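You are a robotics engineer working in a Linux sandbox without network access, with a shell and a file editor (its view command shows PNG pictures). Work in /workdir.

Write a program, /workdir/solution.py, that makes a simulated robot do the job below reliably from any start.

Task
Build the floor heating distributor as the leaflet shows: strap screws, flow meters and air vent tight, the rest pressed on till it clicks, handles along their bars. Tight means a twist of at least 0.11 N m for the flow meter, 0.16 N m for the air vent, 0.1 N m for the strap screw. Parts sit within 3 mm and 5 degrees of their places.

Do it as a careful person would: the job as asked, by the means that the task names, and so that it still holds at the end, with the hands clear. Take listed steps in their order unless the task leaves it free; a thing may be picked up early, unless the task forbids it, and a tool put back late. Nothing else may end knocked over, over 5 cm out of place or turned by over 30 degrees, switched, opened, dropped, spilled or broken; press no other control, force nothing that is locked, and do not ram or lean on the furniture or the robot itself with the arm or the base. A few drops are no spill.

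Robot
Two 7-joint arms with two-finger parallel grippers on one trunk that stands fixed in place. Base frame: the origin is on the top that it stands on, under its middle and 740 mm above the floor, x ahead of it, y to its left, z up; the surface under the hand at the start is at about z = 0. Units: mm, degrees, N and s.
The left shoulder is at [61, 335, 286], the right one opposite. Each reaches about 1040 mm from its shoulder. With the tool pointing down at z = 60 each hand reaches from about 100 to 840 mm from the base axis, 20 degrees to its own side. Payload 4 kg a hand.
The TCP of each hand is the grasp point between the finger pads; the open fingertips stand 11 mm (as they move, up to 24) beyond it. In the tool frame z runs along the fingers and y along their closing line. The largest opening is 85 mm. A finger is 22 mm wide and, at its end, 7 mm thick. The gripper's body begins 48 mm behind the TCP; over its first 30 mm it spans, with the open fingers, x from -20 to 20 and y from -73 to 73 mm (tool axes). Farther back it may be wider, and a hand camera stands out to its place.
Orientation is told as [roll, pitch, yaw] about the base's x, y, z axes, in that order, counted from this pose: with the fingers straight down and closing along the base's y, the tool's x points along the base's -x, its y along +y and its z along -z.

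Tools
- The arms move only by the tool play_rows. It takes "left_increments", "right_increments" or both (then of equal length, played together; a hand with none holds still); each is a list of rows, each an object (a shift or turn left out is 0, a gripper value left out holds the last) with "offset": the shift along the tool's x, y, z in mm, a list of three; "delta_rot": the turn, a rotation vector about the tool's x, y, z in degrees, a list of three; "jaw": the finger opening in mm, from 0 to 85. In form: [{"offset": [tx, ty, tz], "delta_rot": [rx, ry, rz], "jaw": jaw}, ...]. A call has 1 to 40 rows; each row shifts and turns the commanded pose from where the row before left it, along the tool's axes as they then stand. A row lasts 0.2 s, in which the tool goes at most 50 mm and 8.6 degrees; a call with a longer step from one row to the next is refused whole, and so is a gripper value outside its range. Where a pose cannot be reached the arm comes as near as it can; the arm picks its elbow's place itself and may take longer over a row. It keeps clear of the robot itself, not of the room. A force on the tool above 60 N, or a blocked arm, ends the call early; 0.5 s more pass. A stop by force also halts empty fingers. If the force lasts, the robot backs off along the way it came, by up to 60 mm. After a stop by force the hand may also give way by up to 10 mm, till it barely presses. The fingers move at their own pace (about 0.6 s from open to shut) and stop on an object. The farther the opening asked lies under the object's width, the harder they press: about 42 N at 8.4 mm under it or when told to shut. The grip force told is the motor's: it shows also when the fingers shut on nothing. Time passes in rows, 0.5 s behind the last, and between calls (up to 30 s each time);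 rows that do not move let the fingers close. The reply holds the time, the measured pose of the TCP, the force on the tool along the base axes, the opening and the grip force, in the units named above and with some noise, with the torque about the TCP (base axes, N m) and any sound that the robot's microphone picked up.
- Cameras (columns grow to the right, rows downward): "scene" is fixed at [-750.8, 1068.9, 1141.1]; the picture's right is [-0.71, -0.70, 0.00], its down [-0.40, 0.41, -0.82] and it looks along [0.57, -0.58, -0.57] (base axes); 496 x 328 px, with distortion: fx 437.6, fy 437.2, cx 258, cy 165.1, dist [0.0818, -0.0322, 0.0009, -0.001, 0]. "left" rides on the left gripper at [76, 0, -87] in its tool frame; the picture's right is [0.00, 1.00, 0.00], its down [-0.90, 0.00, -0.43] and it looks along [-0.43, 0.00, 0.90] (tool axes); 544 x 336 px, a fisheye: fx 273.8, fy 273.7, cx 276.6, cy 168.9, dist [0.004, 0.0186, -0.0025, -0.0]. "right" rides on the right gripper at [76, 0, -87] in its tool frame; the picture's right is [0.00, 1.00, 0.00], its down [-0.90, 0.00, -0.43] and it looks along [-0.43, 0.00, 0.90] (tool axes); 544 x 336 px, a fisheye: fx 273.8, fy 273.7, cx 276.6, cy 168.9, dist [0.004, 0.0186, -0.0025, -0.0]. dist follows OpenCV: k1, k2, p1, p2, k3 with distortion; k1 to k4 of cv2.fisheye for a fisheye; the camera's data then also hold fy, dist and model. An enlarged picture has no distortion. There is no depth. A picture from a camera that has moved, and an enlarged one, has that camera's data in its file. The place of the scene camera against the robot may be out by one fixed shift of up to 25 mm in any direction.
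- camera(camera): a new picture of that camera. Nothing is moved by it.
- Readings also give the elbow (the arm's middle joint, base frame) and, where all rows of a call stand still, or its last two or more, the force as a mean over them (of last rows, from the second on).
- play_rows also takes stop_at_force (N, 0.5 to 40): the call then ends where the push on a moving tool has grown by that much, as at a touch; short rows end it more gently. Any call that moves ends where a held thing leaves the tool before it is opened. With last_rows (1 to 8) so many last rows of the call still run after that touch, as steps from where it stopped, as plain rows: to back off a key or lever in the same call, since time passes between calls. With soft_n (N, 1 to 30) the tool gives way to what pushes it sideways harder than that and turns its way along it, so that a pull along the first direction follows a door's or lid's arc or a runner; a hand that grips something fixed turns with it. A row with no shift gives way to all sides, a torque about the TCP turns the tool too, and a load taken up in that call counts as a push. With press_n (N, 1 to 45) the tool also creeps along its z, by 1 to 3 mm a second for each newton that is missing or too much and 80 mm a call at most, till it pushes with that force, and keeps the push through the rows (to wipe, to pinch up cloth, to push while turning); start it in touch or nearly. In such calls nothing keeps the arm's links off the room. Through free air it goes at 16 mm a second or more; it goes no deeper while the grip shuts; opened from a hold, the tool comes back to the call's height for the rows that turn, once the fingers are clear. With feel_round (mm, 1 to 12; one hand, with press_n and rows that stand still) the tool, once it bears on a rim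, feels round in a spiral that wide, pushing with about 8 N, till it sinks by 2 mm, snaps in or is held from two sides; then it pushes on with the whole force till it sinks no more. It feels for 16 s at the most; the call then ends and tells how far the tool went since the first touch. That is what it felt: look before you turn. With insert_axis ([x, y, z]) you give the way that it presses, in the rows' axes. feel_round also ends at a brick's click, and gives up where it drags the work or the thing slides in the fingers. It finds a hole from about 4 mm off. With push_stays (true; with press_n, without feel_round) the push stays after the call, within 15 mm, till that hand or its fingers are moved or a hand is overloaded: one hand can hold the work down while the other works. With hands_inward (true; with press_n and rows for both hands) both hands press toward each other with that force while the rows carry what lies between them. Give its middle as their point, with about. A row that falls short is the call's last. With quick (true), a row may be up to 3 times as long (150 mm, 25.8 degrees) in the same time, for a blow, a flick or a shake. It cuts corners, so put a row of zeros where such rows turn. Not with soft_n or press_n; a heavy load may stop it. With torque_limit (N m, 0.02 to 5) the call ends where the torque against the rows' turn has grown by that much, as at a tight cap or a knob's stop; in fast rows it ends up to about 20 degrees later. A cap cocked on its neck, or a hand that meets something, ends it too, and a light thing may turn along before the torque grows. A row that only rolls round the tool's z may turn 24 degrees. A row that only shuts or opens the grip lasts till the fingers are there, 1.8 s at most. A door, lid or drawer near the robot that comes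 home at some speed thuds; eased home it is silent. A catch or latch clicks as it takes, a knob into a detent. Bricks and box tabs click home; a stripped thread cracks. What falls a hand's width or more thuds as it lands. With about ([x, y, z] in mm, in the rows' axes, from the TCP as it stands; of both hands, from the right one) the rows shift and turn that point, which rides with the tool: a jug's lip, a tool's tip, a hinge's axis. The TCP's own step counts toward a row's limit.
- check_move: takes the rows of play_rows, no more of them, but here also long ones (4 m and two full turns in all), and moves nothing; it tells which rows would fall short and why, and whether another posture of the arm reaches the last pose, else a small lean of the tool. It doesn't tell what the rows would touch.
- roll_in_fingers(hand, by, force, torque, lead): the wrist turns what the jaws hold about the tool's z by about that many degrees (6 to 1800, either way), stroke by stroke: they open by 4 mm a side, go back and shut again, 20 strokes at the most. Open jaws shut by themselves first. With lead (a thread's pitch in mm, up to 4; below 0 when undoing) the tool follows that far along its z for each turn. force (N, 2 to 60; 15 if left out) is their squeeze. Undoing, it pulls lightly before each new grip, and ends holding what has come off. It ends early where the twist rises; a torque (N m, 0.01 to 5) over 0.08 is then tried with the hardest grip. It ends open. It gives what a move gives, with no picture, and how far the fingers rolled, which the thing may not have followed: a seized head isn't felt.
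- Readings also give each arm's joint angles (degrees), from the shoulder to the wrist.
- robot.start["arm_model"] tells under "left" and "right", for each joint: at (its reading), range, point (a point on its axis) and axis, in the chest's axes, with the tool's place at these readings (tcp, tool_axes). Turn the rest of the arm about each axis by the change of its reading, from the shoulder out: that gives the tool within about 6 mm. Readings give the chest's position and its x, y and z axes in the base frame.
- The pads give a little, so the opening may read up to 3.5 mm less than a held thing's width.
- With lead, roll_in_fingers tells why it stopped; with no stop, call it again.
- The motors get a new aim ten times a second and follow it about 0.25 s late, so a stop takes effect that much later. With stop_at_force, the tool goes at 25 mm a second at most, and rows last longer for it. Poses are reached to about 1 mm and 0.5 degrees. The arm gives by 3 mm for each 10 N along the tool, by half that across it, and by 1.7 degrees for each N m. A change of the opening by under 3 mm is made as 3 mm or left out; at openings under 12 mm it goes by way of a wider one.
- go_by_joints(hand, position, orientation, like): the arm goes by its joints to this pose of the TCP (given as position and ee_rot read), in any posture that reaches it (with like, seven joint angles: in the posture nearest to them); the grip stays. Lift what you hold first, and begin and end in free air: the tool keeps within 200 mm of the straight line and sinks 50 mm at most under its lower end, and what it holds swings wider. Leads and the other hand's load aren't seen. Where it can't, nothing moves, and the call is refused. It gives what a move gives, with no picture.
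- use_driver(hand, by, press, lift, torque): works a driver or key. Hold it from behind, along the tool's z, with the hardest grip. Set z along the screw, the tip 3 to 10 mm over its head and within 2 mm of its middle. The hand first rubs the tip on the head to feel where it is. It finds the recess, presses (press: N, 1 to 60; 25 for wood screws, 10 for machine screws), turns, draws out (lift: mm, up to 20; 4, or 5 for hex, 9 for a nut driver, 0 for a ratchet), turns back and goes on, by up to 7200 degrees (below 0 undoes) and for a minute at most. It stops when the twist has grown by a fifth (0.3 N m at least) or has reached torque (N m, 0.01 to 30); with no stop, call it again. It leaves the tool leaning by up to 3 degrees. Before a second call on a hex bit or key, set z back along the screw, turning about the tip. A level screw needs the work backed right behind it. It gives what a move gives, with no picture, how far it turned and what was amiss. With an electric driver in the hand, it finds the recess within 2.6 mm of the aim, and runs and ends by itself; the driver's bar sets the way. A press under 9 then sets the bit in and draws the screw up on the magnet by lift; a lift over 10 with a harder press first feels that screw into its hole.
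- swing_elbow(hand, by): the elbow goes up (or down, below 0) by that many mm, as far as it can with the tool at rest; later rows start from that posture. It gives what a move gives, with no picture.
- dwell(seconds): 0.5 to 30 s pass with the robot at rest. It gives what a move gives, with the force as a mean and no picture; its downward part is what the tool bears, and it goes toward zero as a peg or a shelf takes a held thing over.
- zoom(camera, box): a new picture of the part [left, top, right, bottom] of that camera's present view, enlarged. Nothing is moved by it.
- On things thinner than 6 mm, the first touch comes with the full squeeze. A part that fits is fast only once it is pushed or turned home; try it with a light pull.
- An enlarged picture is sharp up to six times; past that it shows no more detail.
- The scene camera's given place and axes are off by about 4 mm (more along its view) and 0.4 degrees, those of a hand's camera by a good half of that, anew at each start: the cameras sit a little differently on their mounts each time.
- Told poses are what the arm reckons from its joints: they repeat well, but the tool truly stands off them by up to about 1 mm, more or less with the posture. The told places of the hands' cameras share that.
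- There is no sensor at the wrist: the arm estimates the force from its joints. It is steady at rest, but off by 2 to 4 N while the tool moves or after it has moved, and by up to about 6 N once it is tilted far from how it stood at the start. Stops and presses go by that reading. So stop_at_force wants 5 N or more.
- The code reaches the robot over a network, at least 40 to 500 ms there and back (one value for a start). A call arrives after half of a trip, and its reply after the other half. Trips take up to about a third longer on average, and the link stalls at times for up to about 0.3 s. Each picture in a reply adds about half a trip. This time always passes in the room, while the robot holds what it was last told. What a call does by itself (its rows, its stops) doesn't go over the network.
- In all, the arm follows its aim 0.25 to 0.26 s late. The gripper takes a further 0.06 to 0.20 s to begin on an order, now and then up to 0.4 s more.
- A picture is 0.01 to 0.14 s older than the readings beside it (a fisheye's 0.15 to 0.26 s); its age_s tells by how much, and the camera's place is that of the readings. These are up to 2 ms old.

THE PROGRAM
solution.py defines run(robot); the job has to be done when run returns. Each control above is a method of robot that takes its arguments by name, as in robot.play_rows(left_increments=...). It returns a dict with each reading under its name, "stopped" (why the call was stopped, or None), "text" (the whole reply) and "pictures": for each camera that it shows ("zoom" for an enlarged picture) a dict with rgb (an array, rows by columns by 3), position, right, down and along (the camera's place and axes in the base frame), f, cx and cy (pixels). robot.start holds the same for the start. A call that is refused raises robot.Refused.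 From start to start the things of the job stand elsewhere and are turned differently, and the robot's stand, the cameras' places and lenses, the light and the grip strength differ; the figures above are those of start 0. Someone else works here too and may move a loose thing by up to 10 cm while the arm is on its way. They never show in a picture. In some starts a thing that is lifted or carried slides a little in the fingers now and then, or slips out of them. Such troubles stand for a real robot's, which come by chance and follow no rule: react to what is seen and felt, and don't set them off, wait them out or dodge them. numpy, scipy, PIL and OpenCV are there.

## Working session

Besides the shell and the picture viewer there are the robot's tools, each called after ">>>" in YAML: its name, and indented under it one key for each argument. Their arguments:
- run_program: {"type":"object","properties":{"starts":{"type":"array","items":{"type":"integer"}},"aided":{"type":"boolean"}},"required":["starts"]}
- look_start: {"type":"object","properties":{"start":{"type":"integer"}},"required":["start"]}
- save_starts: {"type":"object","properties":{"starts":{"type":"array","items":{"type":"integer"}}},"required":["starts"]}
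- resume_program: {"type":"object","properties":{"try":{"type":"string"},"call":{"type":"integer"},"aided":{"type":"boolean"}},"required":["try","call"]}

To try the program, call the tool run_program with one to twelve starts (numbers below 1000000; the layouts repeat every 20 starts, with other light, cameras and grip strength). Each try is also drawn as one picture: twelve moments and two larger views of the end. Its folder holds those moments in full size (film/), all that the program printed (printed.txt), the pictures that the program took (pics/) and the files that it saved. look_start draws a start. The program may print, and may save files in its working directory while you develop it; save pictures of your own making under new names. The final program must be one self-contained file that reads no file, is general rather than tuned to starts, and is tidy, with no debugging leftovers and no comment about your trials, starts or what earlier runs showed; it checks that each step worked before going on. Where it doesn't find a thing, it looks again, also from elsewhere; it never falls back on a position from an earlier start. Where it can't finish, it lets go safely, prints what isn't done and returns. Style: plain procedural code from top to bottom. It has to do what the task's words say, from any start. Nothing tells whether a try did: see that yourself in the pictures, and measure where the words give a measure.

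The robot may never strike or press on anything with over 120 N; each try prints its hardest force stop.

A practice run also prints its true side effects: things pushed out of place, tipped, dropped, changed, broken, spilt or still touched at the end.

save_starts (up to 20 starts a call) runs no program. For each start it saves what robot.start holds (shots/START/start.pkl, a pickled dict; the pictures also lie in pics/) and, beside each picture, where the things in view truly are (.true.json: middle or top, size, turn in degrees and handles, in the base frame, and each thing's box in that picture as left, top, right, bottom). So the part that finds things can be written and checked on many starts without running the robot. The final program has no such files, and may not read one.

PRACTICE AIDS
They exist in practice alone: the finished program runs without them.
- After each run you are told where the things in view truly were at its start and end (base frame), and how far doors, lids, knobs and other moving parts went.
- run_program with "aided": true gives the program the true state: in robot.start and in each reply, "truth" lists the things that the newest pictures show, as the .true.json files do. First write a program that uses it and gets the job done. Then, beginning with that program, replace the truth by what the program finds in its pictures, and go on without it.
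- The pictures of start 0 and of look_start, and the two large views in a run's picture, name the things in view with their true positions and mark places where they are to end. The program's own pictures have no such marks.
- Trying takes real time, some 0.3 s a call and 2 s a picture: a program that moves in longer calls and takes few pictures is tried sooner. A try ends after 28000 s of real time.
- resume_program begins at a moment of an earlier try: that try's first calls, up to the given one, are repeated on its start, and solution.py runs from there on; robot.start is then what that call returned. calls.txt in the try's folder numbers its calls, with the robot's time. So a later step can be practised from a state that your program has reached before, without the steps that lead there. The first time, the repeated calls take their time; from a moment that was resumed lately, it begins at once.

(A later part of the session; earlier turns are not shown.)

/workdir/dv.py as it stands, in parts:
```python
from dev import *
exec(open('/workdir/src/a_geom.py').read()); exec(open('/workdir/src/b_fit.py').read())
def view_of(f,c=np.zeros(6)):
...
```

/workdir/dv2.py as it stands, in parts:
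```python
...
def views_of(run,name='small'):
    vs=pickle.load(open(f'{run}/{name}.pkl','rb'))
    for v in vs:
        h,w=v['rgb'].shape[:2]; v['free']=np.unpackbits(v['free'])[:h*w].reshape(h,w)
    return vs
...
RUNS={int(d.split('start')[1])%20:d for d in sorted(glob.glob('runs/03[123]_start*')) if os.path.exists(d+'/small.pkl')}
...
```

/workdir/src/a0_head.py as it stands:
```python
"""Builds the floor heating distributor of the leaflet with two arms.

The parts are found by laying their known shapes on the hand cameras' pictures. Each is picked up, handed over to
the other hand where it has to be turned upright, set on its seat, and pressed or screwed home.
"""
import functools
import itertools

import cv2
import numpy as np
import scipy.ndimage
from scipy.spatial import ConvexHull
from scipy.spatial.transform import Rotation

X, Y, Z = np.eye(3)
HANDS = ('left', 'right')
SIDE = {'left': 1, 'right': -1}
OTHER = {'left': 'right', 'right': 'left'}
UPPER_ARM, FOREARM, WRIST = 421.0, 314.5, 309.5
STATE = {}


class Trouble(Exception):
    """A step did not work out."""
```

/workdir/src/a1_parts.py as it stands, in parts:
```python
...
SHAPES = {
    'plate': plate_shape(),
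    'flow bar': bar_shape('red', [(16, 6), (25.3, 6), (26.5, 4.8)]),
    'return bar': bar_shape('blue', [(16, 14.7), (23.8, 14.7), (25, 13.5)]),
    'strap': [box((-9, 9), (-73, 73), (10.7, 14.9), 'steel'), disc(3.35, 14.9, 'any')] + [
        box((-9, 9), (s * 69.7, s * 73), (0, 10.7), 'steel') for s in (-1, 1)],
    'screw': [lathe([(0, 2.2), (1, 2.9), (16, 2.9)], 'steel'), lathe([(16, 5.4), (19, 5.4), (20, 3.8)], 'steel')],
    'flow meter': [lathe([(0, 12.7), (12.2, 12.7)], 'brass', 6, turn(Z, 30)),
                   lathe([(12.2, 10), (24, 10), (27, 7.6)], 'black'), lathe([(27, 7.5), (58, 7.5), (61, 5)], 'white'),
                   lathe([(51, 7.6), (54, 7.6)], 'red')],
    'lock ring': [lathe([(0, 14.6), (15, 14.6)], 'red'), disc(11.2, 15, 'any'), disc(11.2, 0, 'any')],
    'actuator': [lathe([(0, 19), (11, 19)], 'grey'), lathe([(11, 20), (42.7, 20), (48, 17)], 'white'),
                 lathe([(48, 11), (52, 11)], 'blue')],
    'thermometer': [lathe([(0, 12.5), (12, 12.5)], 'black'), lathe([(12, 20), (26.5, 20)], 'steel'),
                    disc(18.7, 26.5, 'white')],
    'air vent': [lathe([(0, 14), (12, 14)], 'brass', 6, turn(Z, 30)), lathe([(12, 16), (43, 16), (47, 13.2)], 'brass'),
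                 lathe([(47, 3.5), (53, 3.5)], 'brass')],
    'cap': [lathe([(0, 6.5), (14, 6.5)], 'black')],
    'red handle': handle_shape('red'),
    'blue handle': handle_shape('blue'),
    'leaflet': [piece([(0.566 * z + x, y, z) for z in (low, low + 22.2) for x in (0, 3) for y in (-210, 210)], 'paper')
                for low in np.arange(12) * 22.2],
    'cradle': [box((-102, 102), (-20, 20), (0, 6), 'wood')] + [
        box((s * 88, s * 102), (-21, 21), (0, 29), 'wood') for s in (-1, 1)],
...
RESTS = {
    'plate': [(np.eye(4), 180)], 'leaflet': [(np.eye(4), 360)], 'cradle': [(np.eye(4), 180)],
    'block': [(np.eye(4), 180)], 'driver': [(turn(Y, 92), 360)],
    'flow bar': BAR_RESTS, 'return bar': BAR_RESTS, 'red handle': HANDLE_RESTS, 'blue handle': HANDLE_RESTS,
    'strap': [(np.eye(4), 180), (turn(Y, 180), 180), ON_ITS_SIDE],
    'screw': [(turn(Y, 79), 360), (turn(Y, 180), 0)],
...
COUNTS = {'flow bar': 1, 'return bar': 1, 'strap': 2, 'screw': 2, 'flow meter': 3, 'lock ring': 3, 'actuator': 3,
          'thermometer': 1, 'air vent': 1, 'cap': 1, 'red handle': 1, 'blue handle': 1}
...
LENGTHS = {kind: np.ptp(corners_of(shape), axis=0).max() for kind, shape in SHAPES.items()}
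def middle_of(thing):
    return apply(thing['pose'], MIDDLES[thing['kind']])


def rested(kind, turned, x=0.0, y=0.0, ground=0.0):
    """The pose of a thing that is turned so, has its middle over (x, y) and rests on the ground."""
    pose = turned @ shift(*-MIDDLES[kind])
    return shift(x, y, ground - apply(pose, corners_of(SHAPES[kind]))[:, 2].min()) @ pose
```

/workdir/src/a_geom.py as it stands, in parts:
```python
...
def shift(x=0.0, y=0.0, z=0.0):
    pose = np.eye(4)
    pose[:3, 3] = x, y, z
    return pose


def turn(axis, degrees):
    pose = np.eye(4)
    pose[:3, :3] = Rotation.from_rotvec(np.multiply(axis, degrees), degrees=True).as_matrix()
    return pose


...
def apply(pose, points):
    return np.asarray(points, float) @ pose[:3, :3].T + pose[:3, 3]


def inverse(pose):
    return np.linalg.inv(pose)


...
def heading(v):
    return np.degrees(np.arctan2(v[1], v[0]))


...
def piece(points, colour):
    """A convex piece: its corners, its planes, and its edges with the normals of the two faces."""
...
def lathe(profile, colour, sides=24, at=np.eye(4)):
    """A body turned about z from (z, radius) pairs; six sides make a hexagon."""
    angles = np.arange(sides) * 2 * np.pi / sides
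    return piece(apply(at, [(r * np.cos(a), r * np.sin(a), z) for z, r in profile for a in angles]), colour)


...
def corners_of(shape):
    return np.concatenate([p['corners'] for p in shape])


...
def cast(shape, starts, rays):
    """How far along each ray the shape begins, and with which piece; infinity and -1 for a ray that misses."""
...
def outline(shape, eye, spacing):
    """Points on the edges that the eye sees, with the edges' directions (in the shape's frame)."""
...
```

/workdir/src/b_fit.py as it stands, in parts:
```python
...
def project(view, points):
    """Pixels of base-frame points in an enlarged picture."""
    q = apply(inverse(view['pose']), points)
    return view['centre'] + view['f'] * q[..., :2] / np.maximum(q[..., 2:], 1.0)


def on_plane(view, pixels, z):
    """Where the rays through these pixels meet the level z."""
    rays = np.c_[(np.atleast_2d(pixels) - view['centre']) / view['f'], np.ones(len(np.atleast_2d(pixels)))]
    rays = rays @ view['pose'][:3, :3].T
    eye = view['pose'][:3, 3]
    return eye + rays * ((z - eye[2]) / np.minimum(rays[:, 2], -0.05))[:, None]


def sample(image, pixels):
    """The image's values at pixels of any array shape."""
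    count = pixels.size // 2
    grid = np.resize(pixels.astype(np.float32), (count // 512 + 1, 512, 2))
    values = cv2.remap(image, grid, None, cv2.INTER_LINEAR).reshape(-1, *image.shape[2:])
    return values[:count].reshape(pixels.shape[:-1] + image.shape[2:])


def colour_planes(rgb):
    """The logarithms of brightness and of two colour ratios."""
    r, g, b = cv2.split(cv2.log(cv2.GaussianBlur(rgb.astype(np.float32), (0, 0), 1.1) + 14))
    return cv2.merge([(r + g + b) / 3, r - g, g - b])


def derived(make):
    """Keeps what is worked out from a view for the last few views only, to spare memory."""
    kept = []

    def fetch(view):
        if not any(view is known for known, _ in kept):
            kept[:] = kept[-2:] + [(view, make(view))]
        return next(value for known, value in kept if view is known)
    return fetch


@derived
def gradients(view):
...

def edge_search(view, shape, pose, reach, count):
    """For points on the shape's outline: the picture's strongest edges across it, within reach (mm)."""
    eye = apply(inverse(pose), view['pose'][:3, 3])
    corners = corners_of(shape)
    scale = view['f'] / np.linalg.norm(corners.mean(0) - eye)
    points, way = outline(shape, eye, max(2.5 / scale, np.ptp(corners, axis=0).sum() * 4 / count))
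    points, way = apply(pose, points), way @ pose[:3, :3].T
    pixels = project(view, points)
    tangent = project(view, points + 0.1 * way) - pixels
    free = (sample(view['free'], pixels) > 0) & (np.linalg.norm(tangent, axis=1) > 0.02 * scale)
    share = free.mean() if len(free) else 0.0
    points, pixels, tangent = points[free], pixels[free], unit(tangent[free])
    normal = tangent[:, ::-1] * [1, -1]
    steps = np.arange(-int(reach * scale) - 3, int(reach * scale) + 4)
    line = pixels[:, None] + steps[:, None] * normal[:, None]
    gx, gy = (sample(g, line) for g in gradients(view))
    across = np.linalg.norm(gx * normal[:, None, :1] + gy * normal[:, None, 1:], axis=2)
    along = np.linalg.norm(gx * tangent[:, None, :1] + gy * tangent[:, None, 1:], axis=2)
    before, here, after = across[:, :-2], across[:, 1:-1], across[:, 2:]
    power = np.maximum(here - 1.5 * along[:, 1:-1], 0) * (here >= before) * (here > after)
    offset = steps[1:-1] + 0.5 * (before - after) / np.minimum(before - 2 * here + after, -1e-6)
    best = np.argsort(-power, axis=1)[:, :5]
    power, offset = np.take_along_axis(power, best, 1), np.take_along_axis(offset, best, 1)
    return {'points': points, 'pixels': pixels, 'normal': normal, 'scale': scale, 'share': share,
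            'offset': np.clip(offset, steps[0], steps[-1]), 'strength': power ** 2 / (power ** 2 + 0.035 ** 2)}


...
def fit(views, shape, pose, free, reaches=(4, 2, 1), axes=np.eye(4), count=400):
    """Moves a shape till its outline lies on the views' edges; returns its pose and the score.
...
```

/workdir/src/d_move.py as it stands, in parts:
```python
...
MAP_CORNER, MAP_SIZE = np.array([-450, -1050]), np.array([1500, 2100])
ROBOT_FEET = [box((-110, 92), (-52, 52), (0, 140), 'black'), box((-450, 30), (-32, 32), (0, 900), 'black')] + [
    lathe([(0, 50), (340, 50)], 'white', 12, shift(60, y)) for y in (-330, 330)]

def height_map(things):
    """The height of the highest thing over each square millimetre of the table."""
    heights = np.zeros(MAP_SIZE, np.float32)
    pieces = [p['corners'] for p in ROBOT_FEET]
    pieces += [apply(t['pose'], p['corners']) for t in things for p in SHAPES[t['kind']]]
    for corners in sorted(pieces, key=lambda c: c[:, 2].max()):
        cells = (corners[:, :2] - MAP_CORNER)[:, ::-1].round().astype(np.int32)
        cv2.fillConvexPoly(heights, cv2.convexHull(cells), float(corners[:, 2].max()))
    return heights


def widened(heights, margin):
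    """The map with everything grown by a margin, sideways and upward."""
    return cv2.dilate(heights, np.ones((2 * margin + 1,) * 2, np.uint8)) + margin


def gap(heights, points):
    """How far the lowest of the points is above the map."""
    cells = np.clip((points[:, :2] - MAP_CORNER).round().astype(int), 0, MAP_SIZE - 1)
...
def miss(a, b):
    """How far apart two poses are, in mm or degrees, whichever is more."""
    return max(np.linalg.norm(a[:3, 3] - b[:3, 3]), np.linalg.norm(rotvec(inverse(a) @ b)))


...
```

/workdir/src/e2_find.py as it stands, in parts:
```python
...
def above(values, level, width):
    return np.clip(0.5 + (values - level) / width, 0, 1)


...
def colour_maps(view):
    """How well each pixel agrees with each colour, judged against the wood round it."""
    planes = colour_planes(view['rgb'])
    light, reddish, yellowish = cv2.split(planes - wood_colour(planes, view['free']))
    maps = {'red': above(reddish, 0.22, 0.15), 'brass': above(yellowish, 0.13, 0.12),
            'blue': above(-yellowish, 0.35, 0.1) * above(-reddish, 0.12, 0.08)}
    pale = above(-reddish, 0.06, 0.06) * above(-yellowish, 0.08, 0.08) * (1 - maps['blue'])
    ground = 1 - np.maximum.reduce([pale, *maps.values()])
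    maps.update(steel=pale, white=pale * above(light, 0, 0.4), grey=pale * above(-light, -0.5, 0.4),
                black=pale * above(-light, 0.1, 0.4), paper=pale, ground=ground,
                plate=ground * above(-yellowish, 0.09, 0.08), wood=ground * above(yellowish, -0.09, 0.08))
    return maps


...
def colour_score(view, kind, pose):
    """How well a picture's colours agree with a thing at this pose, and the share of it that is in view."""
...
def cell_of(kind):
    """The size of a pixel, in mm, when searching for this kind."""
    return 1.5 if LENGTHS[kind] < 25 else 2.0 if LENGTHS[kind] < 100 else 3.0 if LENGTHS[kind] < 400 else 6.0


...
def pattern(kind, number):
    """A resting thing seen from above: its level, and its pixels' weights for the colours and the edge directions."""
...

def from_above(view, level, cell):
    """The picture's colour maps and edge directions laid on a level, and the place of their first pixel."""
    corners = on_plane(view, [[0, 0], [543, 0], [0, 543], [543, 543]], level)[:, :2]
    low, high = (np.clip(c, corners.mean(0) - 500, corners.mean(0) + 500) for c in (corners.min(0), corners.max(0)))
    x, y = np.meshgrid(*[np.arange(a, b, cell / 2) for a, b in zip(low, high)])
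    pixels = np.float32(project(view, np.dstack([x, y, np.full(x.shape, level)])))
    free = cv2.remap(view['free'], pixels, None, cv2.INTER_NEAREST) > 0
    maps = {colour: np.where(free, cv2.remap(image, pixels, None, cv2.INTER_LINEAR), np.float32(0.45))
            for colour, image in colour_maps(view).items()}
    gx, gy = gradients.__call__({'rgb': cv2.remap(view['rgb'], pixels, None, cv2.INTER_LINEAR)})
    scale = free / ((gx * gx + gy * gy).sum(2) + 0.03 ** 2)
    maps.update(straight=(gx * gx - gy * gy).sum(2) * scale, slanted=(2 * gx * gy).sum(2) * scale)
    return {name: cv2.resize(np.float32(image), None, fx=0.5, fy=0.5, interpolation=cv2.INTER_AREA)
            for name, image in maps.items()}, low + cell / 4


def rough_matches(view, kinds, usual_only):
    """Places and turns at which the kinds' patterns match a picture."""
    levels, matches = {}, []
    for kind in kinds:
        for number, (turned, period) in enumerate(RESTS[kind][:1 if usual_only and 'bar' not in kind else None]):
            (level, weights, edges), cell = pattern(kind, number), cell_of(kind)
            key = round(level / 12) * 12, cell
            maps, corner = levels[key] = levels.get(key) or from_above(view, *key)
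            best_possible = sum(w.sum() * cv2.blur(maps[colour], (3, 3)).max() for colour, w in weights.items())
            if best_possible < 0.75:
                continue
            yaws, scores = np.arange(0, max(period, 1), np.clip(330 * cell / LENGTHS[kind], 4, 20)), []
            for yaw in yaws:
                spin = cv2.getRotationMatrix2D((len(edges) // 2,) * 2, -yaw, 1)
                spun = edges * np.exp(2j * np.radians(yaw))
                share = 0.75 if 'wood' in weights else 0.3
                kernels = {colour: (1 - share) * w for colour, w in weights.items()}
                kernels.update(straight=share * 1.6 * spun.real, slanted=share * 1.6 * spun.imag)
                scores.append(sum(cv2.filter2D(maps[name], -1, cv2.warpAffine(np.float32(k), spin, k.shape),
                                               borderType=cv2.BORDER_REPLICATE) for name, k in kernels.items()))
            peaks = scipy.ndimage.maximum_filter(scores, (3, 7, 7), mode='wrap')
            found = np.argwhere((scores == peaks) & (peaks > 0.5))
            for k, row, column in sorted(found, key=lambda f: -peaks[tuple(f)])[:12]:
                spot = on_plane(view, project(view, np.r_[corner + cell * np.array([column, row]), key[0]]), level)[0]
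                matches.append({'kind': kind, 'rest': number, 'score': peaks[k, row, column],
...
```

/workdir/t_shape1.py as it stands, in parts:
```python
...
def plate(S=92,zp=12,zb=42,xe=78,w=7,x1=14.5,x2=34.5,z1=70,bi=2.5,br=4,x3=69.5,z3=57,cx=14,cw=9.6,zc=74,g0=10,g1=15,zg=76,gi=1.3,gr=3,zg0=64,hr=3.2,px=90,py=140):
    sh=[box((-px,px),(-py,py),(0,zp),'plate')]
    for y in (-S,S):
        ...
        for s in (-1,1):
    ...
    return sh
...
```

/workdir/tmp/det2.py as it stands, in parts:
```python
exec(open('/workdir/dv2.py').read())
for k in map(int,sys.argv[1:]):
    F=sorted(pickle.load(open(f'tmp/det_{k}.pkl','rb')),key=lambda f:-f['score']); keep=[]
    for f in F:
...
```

```bash
cd /workdir; python - <<'EOF'
s=open('/workdir/src/a1_parts.py').read()
a=s.index("    'leaflet'"); b=s.index("    'cradle'")
s=s[:a]+"""    'leaflet': [piece([(0.566 * z + x, y, z) for z in (0, 266) for x in (0, 2) for y in (-210, 210)], 'paper')],
"""+s[b:]
s=s.replace("lathe([(0, 2.2), (1, 2.9), (16, 2.9)], 'steel')","lathe([(0, 2.2), (1, 2.9), (16, 2.9)], 'dull')")
s=s.replace("'plate': [(np.eye(4), 180)], 'leaflet': [(np.eye(4), 360)], 'cradle': [(np.eye(4), 180)],\n    'block': [(np.eye(4), 180)], 'driver'","'plate': [(np.eye(4), 180)], 'cradle': [(np.eye(4), 180)], 'block': [(np.eye(4), 180)],\n    'driver'")
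open('/workdir/src/a1_parts.py','w').write(s)
s=open('/workdir/src/d_move.py').read()
a=s.index("def height_map"); b=s.index("def widened")
s=s[:a]+'''def height_map(things):
    """The height of the highest thing over each square millimetre of the table."""
    heights = np.zeros(MAP_SIZE, np.float32)
    for shape, pose in [(ROBOT_FEET, np.eye(4))] + [(SHAPES[t['kind']], t['pose']) for t in things]:
        for p in shape:
            corners, planes = apply(pose, p['corners']), p['planes'] @ inverse(pose)
            cells = np.clip((corners[:, :2] - MAP_CORNER).round().astype(np.int32), 0, MAP_SIZE - 1)
            low, high = cells.min(0), cells.max(0) + 1
            inside = cv2.fillConvexPoly(np.zeros(high - low, np.uint8), cv2.convexHull((cells - low)[:, ::-1].copy()), 1)
            x, y = np.ogrid[low[0]:high[0], low[1]:high[1]]
            top = np.full(inside.shape, corners[:, 2].max())
            for a, b, c, d in planes[planes[:, 2] > 0.3]:
                top = np.minimum(top, -(a * (x + MAP_CORNER[0]) + b * (y + MAP_CORNER[1]) + d) / c)
            heights[x, y] = np.maximum(heights[x, y], top * inside)
    return heights


'''+s[b:]
open('/workdir/src/d_move.py','w').write(s)
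s=open('/workdir/src/e2_find.py').read()
s=s.replace("black=pale * above(-light, 0.1, 0.4), paper=pale, ground=ground,","black=pale * above(-light, 0.1, 0.4), dull=pale * above(-light, -0.12, 0.25), paper=pale, ground=ground,")
a=s.index("def from_above")
s=s[:a]+'''def from_above(view, level, cell):
    """The picture's colour maps and edge directions laid on a level, and the place of their first pixel."""
    corners = on_plane(view, [[0, 0], [543, 0], [0, 543], [543, 543]], level)[:, :2]
    low, high = (np.clip(c, corners.mean(0) - 400, corners.mean(0) + 400) for c in (corners.min(0), corners.max(0)))
    x, y = np.meshgrid(*[np.arange(a, b, cell / 2) for a, b in zip(low, high)])
    pixels = np.float32(project(view, np.dstack([x, y, np.full(x.shape, level)])))
    free = cv2.remap(view['free'], pixels, None, cv2.INTER_NEAREST) > 0
    maps = {colour: np.where(free, cv2.remap(image, pixels, None, cv2.INTER_LINEAR), np.float32(0.4))
            for colour, image in colour_maps(view).items()}
    gx, gy = plane_gradients(cv2.remap(view['rgb'], pixels, None, cv2.INTER_LINEAR))
    scale = free / ((gx * gx + gy * gy).sum(2) + 0.03 ** 2)
    maps.update(straight=(gx * gx - gy * gy).sum(2) * scale, slanted=(2 * gx * gy).sum(2) * scale)
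    return {name: cv2.resize(np.float32(image), None, fx=0.5, fy=0.5, interpolation=cv2.INTER_AREA)
            for name, image in maps.items()}, low + cell / 4


def rough_matches(view, kinds, usual_only):
    """Places and turns at which the kinds' patterns match a picture."""
    levels, matches = {}, []
    for kind in kinds:
        for number, (turned, period) in enumerate(RESTS[kind][:1 if usual_only else None]):
            (level, weights, edges), cell = pattern(kind, number), cell_of(kind)
            key = round(level / 12) * 12, cell
            maps, corner = levels[key] = levels.get(key) or from_above(view, *key)
            if sum(w.sum() * cv2.blur(maps[colour], (int(np.sqrt((w > 0).sum()) / 2) + 1,) * 2).max()
                   for colour, w in weights.items()) < 0.75:
                continue
            share = 0.75 if 'wood' in weights else 0.3
            yaws, scores = np.arange(0, max(period, 1), np.clip(400 * cell / LENGTHS[kind], 5, 20)), []
            for yaw in yaws:
                spin = cv2.getRotationMatrix2D((len(edges) // 2,) * 2, -yaw, 1)
                spun = 1.6 * share * edges * np.exp(2j * np.radians(yaw))
                kernels = {colour: (1 - share) * w for colour, w in weights.items()}
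                kernels.update(straight=spun.real, slanted=spun.imag)
                scores.append(sum(cv2.filter2D(maps[name], -1, cv2.warpAffine(np.float32(k), spin, k.shape),
                                               borderType=cv2.BORDER_REPLICATE) for name, k in kernels.items()))
            peaks = scipy.ndimage.maximum_filter(scores, (3, 7, 7), mode='wrap')
            found = np.argwhere((scores == peaks) & (peaks > 0.5))
            for k, row, column in sorted(found, key=lambda f: -peaks[tuple(f)])[:10]:
                spot = on_plane(view, project(view, np.r_[corner + cell * np.array([column, row]), key[0]]), level)[0]
                matches.append({'kind': kind, 'rest': number, 'score': peaks[k, row, column], 'view': view,
                                'pose': rested(kind, turn(Z, yaws[k]) @ turned, *spot[:2])})
    return matches


def footprint(thing):
    return cv2.convexHull(np.float32(apply(thing['pose'], corners_of(SHAPES[thing['kind']]))[:, :2]))


def clash(a, b):
    """Whether two things would take up much the same place."""
    if np.linalg.norm(middle_of(a) - middle_of(b)) > (LENGTHS[a['kind']] + LENGTHS[b['kind']]) / 2:
        return False
    prints = footprint(a), footprint(b)
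    return cv2.intersectConvexConvex(*prints)[0] > 0.45 * min(map(cv2.contourArea, prints))


def refined(match):
    """A rough match fitted to its picture's edges, with a score from 0 to 1."""
    kind, view, big = match['kind'], match['view'], LENGTHS[match['kind']] > 100
    pose, edges = fit([view], SHAPES[kind], match['pose'], (0, 1, 2, 5) if big and kind in COUNTS else (0, 1, 5),
                      (8, 5, 3, 1.5) if big else (4, 2.5, 1.5), count=300 if big else 150)
    colours, share = colour_score(view, kind, pose)
    return {**match, 'pose': pose, 'score': np.sqrt(edges) * colours * min(1, share + 0.15) * 0.93 ** bool(match['rest']),'detail':np.round([match['score'],edges,colours,share],2)}


def without(view, things):
    """The view with these things masked out, and the floor beyond the table too."""
    free = view['free'].copy()
    for thing in things:
        for p in SHAPES[thing['kind']]:
            pixels = project(view, apply(thing['pose'], p['corners'])).round().astype(np.int32)
            if p['colour'] not in ('plate', 'wood'):
                cv2.fillConvexPoly(free, cv2.convexHull(pixels), 0)
    return {**view, 'free': cv2.erode(free, np.ones((5, 5), np.uint8))}


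def identify(views, kinds, wanted, known=(), usual_only=False):
    """Up to that many things of these kinds that the views show besides the known ones, the surest first."""
    views, found = [without(view, known) for view in views], []
    matches = sorted((m for view in views for m in rough_matches(view, kinds, usual_only)), key=lambda m: -m['score'])
    for _ in range(wanted + 6):
        if not matches or sum(thing['score'] > 0.7 for thing in found) >= wanted:
            break
        rivals = [m for m in matches if m['score'] > matches[0]['score'] - 0.2 and clash(m, matches[0])]
        unlike = [m for k, m in enumerate(rivals) if k < 2 or not any(
            o['kind'] == m['kind'] and miss(o['pose'], m['pose']) < 30 for o in rivals[:k])]
        best = max(map(refined, unlike[:7]), key=lambda thing: thing['score'])
        matches = [m for m in matches if not any(m is r for r in rivals) and not (best['score'] > 0.5 and clash(m, best))]
        found.append(best)
    found.sort(key=lambda thing: -thing['score'])
    return [t for k, t in enumerate(found) if t['score'] > 0.35 and not any(clash(t, o) for o in found[:k])]


def find_leaflet(views, plate):
    """The leaflet stands somewhere behind the plate and faces it."""
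    views = sorted(views, key=lambda view: np.linalg.norm(view['pose'][:2, 3] - apply(plate, [150, 0, 0])[:2]))[:3]
    guesses = [plate @ shift(x, y) for x in range(140, 280, 20) for y in range(-90, 91, 30)]
    scores = [sum(colour_score(view, 'leaflet', guess)[0] for view in views) for guess in guesses]
    return {'kind': 'leaflet', 'pose': fit(views, SHAPES['leaflet'], guesses[np.argmax(scores)], (0, 1, 5), (20, 12, 6, 3))[0]}
'''
s=s.replace('"""The view with these things masked out, and the floor beyond the table too."""','"""The view with these things masked out."""')
open('/workdir/src/e2_find.py','w').write(s)
s=open('/workdir/src/b_fit.py').read()
a=s.index("def derived"); b=s.index("def edge_search")
s=s[:a]+'''def plane_gradients(rgb):
    """Gradients along a picture's two axes; colour counts more than shade."""
    planes = colour_planes(rgb) * np.float32([1, 1.8, 1.8])
    return [cv2.Sobel(planes, -1, dx, 1 - dx, scale=0.125) for dx in (1, 0)]


def remembered(work):
    """Keeps what is worked out from a view, though only for the last few pictures, to spare memory."""
    kept = []

    def fetch(view):
        if not any(view['rgb'] is rgb for rgb, _ in kept):
            kept[:] = kept[-2:] + [(view['rgb'], work(view))]
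        return next(value for rgb, value in kept if view['rgb'] is rgb)
    return fetch


@remembered
def gradients(view):
    return plane_gradients(view['rgb'])


'''+s[b:]
open('/workdir/src/b_fit.py','w').write(s)
EOF
sed -i 's/@derived/@remembered/' src/e2_find.py
cat > tmp/det1.py <<'EOF'
exec(open('/workdir/dv2.py').read())
cv2.setNumThreads(1)
def show(k,fs): print(k,' '.join(f"{f['kind']}{middle_of(f).round().astype(int).tolist()}{'r%d'%f['rest'] if f.get('rest') else ''}:{f.get('score',0):.2f}".replace(', ',',') for f in fs),flush=True)
for k in map(int,sys.argv[1:]):
    t=time.time(); W=views_of(RUNS[k],'wide'); S=views_of(RUNS[k]); T=[]
    f=identify(W,['plate'],1); T.append(time.time()-t); plate=f[0]
    if plate['pose'][0,0]<0: plate['pose']=plate['pose']@turn(Z,180)
    known=[plate,find_leaflet(W,plate['pose'])]; T.append(time.time()-t)
    for views,kinds,n,usual in ((W,['flow bar','return bar','driver'],3,False),(W,['cradle'],2,True),(S,['strap'],2,True),(S,['flow meter','actuator','air vent','thermometer','red handle','blue handle','lock ring','block'],14,True),(S,['screw','cap'],3,True)):
        f=identify(views,kinds,n,known,usual); T.append(time.time()-t); known+=f
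    for f in known: f.pop('view',0)
    pickle.dump(known,open(f'tmp/det_{k}.pkl','wb')); show(k,known); print(np.round(T,1))
EOF
python tmp/det1.py 1 & python tmp/det1.py 5; wait
```

```text
5 plate[317,-139,40]:0.52 leaflet[596,-139,133]:0.00 flow bar[345,96,40]:0.78 driver[277,-665,14]:0.71 return bar[343,-373,40]:0.68 flow bar[135,496,38]:0.37 cradle[330,52,14]:0.59 cradle[490,459,15]:0.56 cradle[436,-80,14]:0.56 cradle[623,459,14]:0.55 cradle[391,-332,14]:0.54 cradle[374,456,14]:0.39 cradle[623,-369,14]:0.36 strap[572,235,7]:0.95 strap[470,-178,7]:0.93 block[448,245,8]:0.96 actuator[112,-87,20]:0.89 actuator[365,-569,20]:0.86 blue handle[253,-472,10]:0.85 lock ring[470,0,8]:0.84 red handle[252,340,10]:0.84 lock ring[316,158,8]:0.81 actuator[45,-472,20]:0.81 lock ring[533,348,8]:0.79 flow meter[363,301,10]:0.75 flow meter[478,-79,10]:0.74 flow meter[149,-164,10]:0.73 air vent[175,308,16]:0.72 thermometer[491,-517,13]:0.68 block[707,677,8]:0.47 block[709,584,8]:0.44 cap[162,126,7]:0.75 screw[345,381,5]:0.65 screw[390,179,5]:0.63 screw[730,51,5]:0.49 cap[734,168,7]:0.39 screw[800,621,5]:0.38 screw[729,-57,5]:0.37
[  6.    6.2 143.  150.2 154.6 179.3 193.3]
1 plate[320,161,40]:0.45 leaflet[599,161,133]:0.00 driver[451,-284,14]:0.75 return bar[310,-7,37]r1:0.69 flow bar[345,397,40]:0.65 flow bar[595,-476,37]:0.36 cradle[354,-74,14]:0.81 cradle[436,197,14]:0.59 cradle[183,-437,14]:0.57 cradle[30,-440,14]:0.54 cradle[337,352,14]:0.54 cradle[556,-74,14]:0.52 cradle[608,393,14]:0.44 cradle[562,-437,14]:0.42 strap[475,74,8]:0.95 strap[489,236,6]:0.95 actuator[232,-374,20]:0.91 block[449,547,8]:0.90 actuator[365,-180,20]:0.83 actuator[158,144,20]:0.83 blue handle[269,-267,10]:0.82 red handle[648,474,10]:0.80 lock ring[169,591,8]:0.78 lock ring[320,631,8]:0.77 air vent[449,475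,16]:0.73 flow meter[352,565,10]:0.73 lock ring[242,621,8]:0.71 flow meter[438,336,10]:0.68 flow meter[126,409,10]:0.64 thermometer[81,-193,13]:0.61 block[400,285,8]:0.56 block[412,-41,8]:0.51 block[712,731,8]:0.50 block[681,762,8]:0.48 block[362,-41,8]:0.47 block[740,701,8]:0.36 cap[318,681,7]:0.80 screw[237,517,5]:0.51 screw[731,399,5]:0.48 cap[735,288,7]:0.47 screw[348,343,5]:0.43 cap[756,288,7]:0.41 screw[591,-502,5]:0.39 screw[732,-181,5]:0.38 screw[731,-310,5]:0.38
[  5.4   5.5 148.2 155.4 159.4 184.8 195.7]
```

```bash
cd /workdir; cat > src/e2_find.py <<'EOF'


# ---------------------------------------------------------------- finding things in pictures

COLOURS = ('red', 'brass', 'blue', 'steel', 'white', 'black', 'dull', 'ground', 'plate', 'wood', 'straight', 'slanted')


def above(values, level, width):
    return np.clip(0.5 + (values - level) / width, 0, 1)


def wood_colour(planes, free):
    """The colour of the table's wood all over a picture, carried across whatever else is in it."""
    small, free = planes[::8, ::8], free[::8, ::8] > 0
    warm = free & (np.abs(small[..., 1:] - [0.17, 0.29]) < [0.14, 0.11]).all(2)
    overall = np.median(small[warm], axis=0) if warm.sum() > 300 else [np.median(small[..., 0]), 0.19, 0.29]
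    wood = overall = np.float32(overall) + np.zeros_like(small)
    for _ in range(3):
        weight = (free * np.exp(-(((small - wood) / np.float32([0.6, 0.05, 0.06])) ** 2).sum(2)))[..., None]
        wood = cv2.GaussianBlur(weight * small + 0.02 * overall, (0, 0), 6)
        wood /= cv2.GaussianBlur(weight + 0.02, (0, 0), 6)[..., None]
    return cv2.resize(wood, planes.shape[1::-1])


def colour_maps(view):
    """At half size, from 0 to 255: how well each pixel agrees with each colour, and how edges run on the table."""
    if 'maps' not in view:
        planes = colour_planes(view['rgb'])
        light, reddish, yellowish = cv2.split(planes - wood_colour(planes, view['free']))
        red, brass = above(reddish, 0.22, 0.15), above(yellowish, 0.13, 0.12)
        blue = above(-yellowish, 0.35, 0.1) * above(-reddish, 0.12, 0.08)
        pale = above(-reddish, 0.06, 0.06) * above(-yellowish, 0.08, 0.08) * (1 - blue)
        ground = 1 - np.maximum.reduce([red, brass, blue, pale])
        gx, gy = gradients(view)
        edges = ((gx - 1j * gy) ** 2).sum(2) / ((gx * gx + gy * gy).sum(2) + 0.025 ** 2)
        edges *= np.exp(2j * np.radians(heading(view['pose'][:3, 0])))
        maps = [red, brass, blue, pale, pale * above(light, 0, 0.4), pale * above(-light, 0.1, 0.4),
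                pale * above(-light, -0.12, 0.25), ground, ground * above(-yellowish, 0.09, 0.08),
                ground * above(yellowish, -0.09, 0.08), 0.5 + edges.real / 2, 0.5 + edges.imag / 2]
        view['maps'] = np.dstack([cv2.pyrDown(np.uint8(255 * image)) for image in maps])
    return view['maps']


def colour_weights(shape, which, seen):
    """For an image of piece numbers: how much each pixel counts toward each colour; small patches count more."""
    colours = np.array([p['colour'] for p in shape] + ['any'])[which]
    masks = {colour: (colours == colour) & seen for colour in set(colours[seen]) - {'any'}}
    total = sum(np.sqrt(mask.sum()) for mask in masks.values())
    weights = {colour: 0.7 * mask / np.sqrt(mask.sum()) / total for colour, mask in masks.items()}
    rim = (cv2.dilate(np.uint8(which >= 0), np.ones((5, 5), np.uint8)) > 0) & (which < 0) & seen
    return {COLOURS.index(colour): w for colour, w in {**weights, 'ground': 0.3 * rim / max(rim.sum(), 1)}.items()}


def colour_score(view, kind, pose):
    """How well a picture's colours agree with a thing at this pose, and the share of it that is in view."""
    pixels = project(view, apply(pose, corners_of(SHAPES[kind])))
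    pitch = max(np.sqrt(cv2.contourArea(cv2.convexHull(np.float32(pixels))) / 350), 1)
    grid = np.dstack(np.meshgrid(*[np.arange(low - 3 * pitch, high + 3 * pitch, pitch)
                                   for low, high in zip(pixels.min(0), pixels.max(0))]))
    camera = inverse(pose) @ view['pose']
    rays = np.c_[(grid.reshape(-1, 2) - view['centre']) / view['f'], np.ones(grid.size // 2)] @ camera[:3, :3].T
    which = cast(SHAPES[kind], camera[:3, 3], rays)[1].reshape(grid.shape[:2])
    seen, values = sample(view['free'], grid) > 0, sample(colour_maps(view), grid / 2) / 255
    score = sum((weight * values[..., colour]).sum() for colour, weight in colour_weights(SHAPES[kind], which, seen).items())
    return score, (seen & (which >= 0)).sum() / max((which >= 0).sum(), 1)


@functools.cache
def pattern(kind, number, cell):
    """A resting thing seen from above: its level, and its pixels' weights for the colours and the edge directions."""
    shape, pose = SHAPES[kind], rested(kind, RESTS[kind][number][0])
    half = int(np.linalg.norm(apply(pose, corners_of(shape))[:, :2], axis=1).max() / cell) + 4
    grid = cell * np.dstack(np.meshgrid(*[np.arange(-half, half + 1.0)] * 2)).reshape(-1, 2)
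    starts = apply(inverse(pose), np.c_[grid, np.full(len(grid), 300)])
    depth, which = cast(shape, starts, np.tile(-pose[2, :3], (len(grid), 1)))
    weights = colour_weights(shape, which.reshape(2 * half + 1, -1), np.ones((2 * half + 1,) * 2, bool))
    points, way = outline(shape, apply(inverse(pose), [0, 0, 3000]), cell / 2)
    points, way = apply(pose, points), way @ pose[:3, :3].T
    edges = np.zeros((2 * half + 1,) * 2, complex)
    np.add.at(edges, tuple((points[:, 1::-1] / cell + half).round().astype(int).T),
              -(way[:, 0] + 1j * way[:, 1]) ** 2 / len(points))
    return np.median(300 - depth[which >= 0]), weights, edges


def mosaic(views, level, cell):
    """The views' maps laid side by side on a level (rows along y), and the place of the first cell."""
    spans = [on_plane(view, [[0, 0], [543, 0], [0, 543], [543, 543]], level)[:, :2] for view in views]
    spans = [np.clip([span.min(0), span.max(0)], [-130, -850], [800, 850]) // cell for span in spans]
    first, last = np.min(spans, axis=(0, 1)), np.max(spans, axis=(0, 1))
    total = np.full((*np.int32(last - first)[::-1] + 1, len(COLOURS)), 1e-9, np.float32)
    total[..., :-2], total[..., -2:], weights = 1e-9 * 100, 1e-9 * 128, total[..., :1].copy()
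    for view, (low, high) in zip(views, spans):
        x, y = np.meshgrid(*[cell * np.arange(a, b + 1) for a, b in zip(low, high)])
        pixels = np.float32(project(view, np.dstack([x, y, np.full(x.shape, level)])))
        weight = cv2.remap(view['free'], pixels, None, cv2.INTER_NEAREST) * np.exp(-((pixels - 272) ** 2).sum(2) / 1e4)
        blur = int(np.linalg.norm(pixels[0, 0] - pixels[0, min(1, len(x[0]) - 1)]) / 2 + 0.5) | 1
        window = tuple(slice(int(a), int(b) + 1) for a, b in zip(low - first, high - first))[::-1]
        total[window] += weight[..., None] * cv2.remap(cv2.blur(colour_maps(view), (min(blur, 9),) * 2), pixels / 2, None, 1)
        weights[window] += weight[..., None]
    total /= 255 * weights
    total[..., -2:] = 2 * total[..., -2:] - 1
    return total, first * cell


def rough_matches(views, kinds, usual_only):
    """Places and turns on the table at which the kinds' patterns match the views."""
    cell = float(np.interp(min(LENGTHS[kind] for kind in kinds), [20, 60, 200], [1.5, 2.5, 4]).round(1))
    cases = [(kind, number) for kind in kinds for number in range(1 if usual_only else len(RESTS[kind]))]
    matches = []
    for level in {round(pattern(*case, cell)[0] / 16) * 16 for case in cases}:
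        maps, corner = mosaic(views, level, cell)
        size = [cv2.getOptimalDFTSize(n + int(max(LENGTHS[kind] for kind in kinds) / cell) + 12) for n in maps.shape[:2]]
        spectrum = functools.cache(lambda colour: scipy.fft.rfft2(maps[..., colour], size))
        for kind, number in cases:
            height, weights, edges = pattern(kind, number, cell)
            if round(height / 16) * 16 != level:
                continue
            turned, period = RESTS[kind][number]
            share = 0.75 if kind in ('cradle', 'block') else 0.3
            best, best_yaw = np.zeros((2, *maps.shape[:2]), np.float32)
            for yaw in np.arange(0, max(period, 1), np.clip(400 * cell / LENGTHS[kind], 5, 20)):
                spin = cv2.getRotationMatrix2D((len(edges) // 2,) * 2, 180 - yaw, 1)
                spun = 1.6 * share * edges * np.exp(2j * np.radians(yaw))
                kernels = {**{colour: (1 - share) * w for colour, w in weights.items()}, -2: spun.real, -1: spun.imag}
                score = scipy.fft.irfft2(sum(spectrum(colour) * scipy.fft.rfft2(cv2.warpAffine(np.float32(k), spin, k.shape), size)
                                             for colour, k in kernels.items()), size)
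                score = score[len(edges) // 2:, len(edges) // 2:][:len(best), :best.shape[1]]
                best_yaw[score > best] = yaw
                best = np.maximum(best, score)
            peaks = np.argwhere((best == cv2.dilate(best, np.ones((7, 7), np.uint8))) & (best > 0.45))
            peaks = [(peak, corner + cell * peak[::-1]) for peak in sorted(peaks, key=lambda p: -best[tuple(p)])[:300]]
            matches += [{'kind': kind, 'rest': number, 'score': best[tuple(peak)],
                         'pose': rested(kind, turn(Z, best_yaw[tuple(peak)]) @ turned, *spot)}
                        for peak, spot in peaks if cv2.pointPolygonTest(STATE['table'], tuple(spot), True) > 12][:12]
    return sorted(matches, key=lambda match: -match['score'])


def footprint(thing):
    return cv2.convexHull(np.float32(apply(thing['pose'], corners_of(SHAPES[thing['kind']]))[:, :2]))


def clash(a, b):
    """Whether two things would take up much the same place."""
    if np.linalg.norm(middle_of(a) - middle_of(b)) > (LENGTHS[a['kind']] + LENGTHS[b['kind']]) / 2:
        return False
    prints = footprint(a), footprint(b)
    return cv2.intersectConvexConvex(*prints)[0] > 0.45 * min(map(cv2.contourArea, prints))


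def refined(match, views):
    """A rough match fitted to the edges in the view that shows it best, with a score from 0 to 1."""
    kind, big = match['kind'], LENGTHS[match['kind']] > 100
    corners = apply(match['pose'], corners_of(SHAPES[kind]))
    view = max(views, key=lambda v: (sample(v['free'], project(v, corners)) > 0).mean()
               - np.linalg.norm(project(v, middle_of(match)) - 272) / 1500)
    pose, edges = fit([view], SHAPES[kind], match['pose'], (0, 1, 2, 5) if big and kind in COUNTS else (0, 1, 5),
                      (8, 5, 3, 1.5) if big else (4, 2.5, 1.5), count=300 if big else 150)
    colours, share = colour_score(view, kind, pose)
    return {**match, 'pose': pose, 'score': np.sqrt(edges) * colours * min(1, share + 0.15) * 0.93 ** bool(match['rest']),'detail':np.round([match['score'],edges,colours,share],2)}


def without(view, things):
    """The view with these things masked out, but for the plate's flat and what is of wood."""
    free = view['free'].copy()
    for thing in things:
        for p in SHAPES[thing['kind']]:
            pixels = project(view, apply(thing['pose'], p['corners'])).round().astype(np.int32)
            if p['colour'] not in ('plate', 'wood'):
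                cv2.fillConvexPoly(free, cv2.convexHull(pixels), 0)
    colour_maps(view)
    return {**view, 'free': cv2.erode(free, np.ones((3, 3), np.uint8))}


def identify(views, kinds, wanted, known=(), usual_only=False):
    """The things of these kinds that the views show besides the known ones, the surest first."""
    views, found = [without(view, known) for view in views], []
    matches = rough_matches(views, kinds, usual_only)
    for _ in range(wanted + 8):
        if not matches or sum(thing['score'] > 0.65 for thing in found) >= wanted:
            break
        rivals = [m for m in matches if m['score'] > matches[0]['score'] - 0.2 and clash(m, matches[0])]
        tries = rivals[:4] + [{**m, 'pose': shift(*middle_of(m)) @ turn(Z, 180) @ shift(*-middle_of(m)) @ m['pose']}
                              for m in rivals[:2] if RESTS[m['kind']][m['rest']][1] == 360]
        best = max((refined(m, views) for m in tries), key=lambda thing: thing['score'])
        matches = [m for m in matches if not any(m is r for r in rivals) and not (best['score'] > 0.5 and clash(m, best))]
        found.append(best)
    found.sort(key=lambda thing: -thing['score'])
    return [t for k, t in enumerate(found) if t['score'] > (0.35 if t['kind'] in COUNTS or t['kind'] == 'plate' else 0.62)
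            and not any(clash(t, other) for other in found[:k])]


def find_table(views):
    """The outline of the wooden top."""
    maps, corner = mosaic(views, 0, 5)
    wood = cv2.blur(maps[..., COLOURS.index('wood')], (5, 5)) > 0.7
    largest = max(cv2.findContours(np.uint8(wood), cv2.RETR_EXTERNAL, cv2.CHAIN_APPROX_SIMPLE)[0], key=cv2.contourArea)
    return np.float32(corner + 5 * cv2.boxPoints(cv2.minAreaRect(largest)))


def find_leaflet(views, plate):
    """The leaflet stands somewhere behind the plate and faces it."""
    views = sorted(views, key=lambda view: np.linalg.norm(view['pose'][:2, 3] - apply(plate, [150, 0, 0])[:2]))[:3]
    guesses = [plate @ shift(x, y) for x in range(140, 280, 20) for y in range(-90, 91, 30)]
    guess = max(guesses, key=lambda pose: sum(colour_score(view, 'leaflet', pose)[0] for view in views))
    return {'kind': 'leaflet', 'pose': fit(views, SHAPES['leaflet'], guess, (0, 1), (20, 12, 6, 3))[0]}
EOF
sed -i 's/^import scipy.ndimage/import scipy.fft/' src/a0_head.py
sed -i "s/(-210, 210)\], 'paper')/(-210, 210)], 'steel')/; s/lathe(\[(0, 19), (11, 19)\], 'grey')/lathe([(0, 19), (11, 19)], 'steel')/" src/a1_parts.py
python - <<'EOF'
s=open('/workdir/tmp/det1.py').read()
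s=s.replace("    f=identify(W,['plate'],1)","    STATE['table']=find_table(W+S); print(STATE['table'].round().tolist())\n    f=identify(W,['plate'],1)")
open('/workdir/tmp/det1.py','w').write(s)
EOF
python tmp/det1.py 1 & python tmp/det1.py 5; wait
```

```text
Traceback (most recent call last):
  File "/workdir/tmp/det1.py", line 6, in <module>
    STATE['table']=find_table(W+S); print(STATE['table'].round().tolist())
                   ~~~~~~~~~~^^^^^
  File "src/e2_find.py", line 194, in find_table
    maps, corner = mosaic(views, 0, 5)
    ^^^^^^^^^^^^
ValueError: too many values to unpack (expected 2)
```

```bash
cd /workdir; sed -i 's/^def mosaic(/def photo_mosaic(/' dv2.py
python tmp/det1.py 1 & python tmp/det1.py 5; wait
```

```text
[[-139.0, -836.0], [774.0, -874.0], [832.0, 526.0], [-80.0, 565.0]]
5 plate[316,-140,40]:0.45 leaflet[596,-128,133]:0.00 flow bar[342,95,35]:0.74 driver[275,-664,14]:0.66 return bar[344,-373,43]:0.65 strap[572,235,7]:0.94 strap[470,-178,7]:0.91 block[448,245,8]:0.96 actuator[112,-87,20]:0.88 actuator[364,-569,20]:0.85 blue handle[253,-472,11]:0.82 lock ring[470,0,8]:0.80 actuator[45,-472,20]:0.79 red handle[252,340,10]:0.76 lock ring[533,348,8]:0.74 flow meter[363,301,10]:0.73 flow meter[478,-79,10]:0.72 flow meter[149,-164,10]:0.71 lock ring[316,158,8]:0.69 thermometer[491,-517,13]:0.67 air vent[175,307,16]:0.66 cap[162,126,7]:0.72 screw[390,178,5]:0.54 screw[730,51,5]:0.48 screw[344,380,5]:0.46 screw[756,51,5]:0.44 screw[730,-526,5]:0.42 screw[732,-637,5]:0.40 cap[768,-142,7]:0.36
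[ 2.2  2.3  5.6  5.8  6.   8.9 10.1]
[[-141.0, -839.0], [709.0, -861.0], [752.0, 780.0], [-99.0, 801.0]]
1 plate[320,161,40]:0.45 leaflet[599,161,133]:0.00 driver[450,-283,14]:0.71 return bar[312,-6,35]r1:0.66 flow bar[345,397,39]:0.61 cradle[354,-74,14]:0.68 strap[475,74,8]:0.94 strap[489,236,6]:0.94 actuator[232,-374,20]:0.90 block[449,544,8]:0.88 actuator[365,-180,20]:0.81 blue handle[269,-267,10]:0.79 red handle[648,474,10]:0.79 actuator[158,145,20]:0.79 lock ring[169,591,8]:0.75 air vent[449,475,16]:0.72 flow meter[352,565,10]:0.71 lock ring[242,621,8]:0.68 flow meter[438,336,10]:0.67 lock ring[321,630,8]:0.64 flow meter[126,409,10]:0.61 thermometer[81,-193,13]:0.61 cap[318,681,7]:0.78 screw[238,517,5]:0.46 screw[348,343,5]:0.42
[ 2.6  2.7  6.4  6.7  6.9 10.2 11.3]
```

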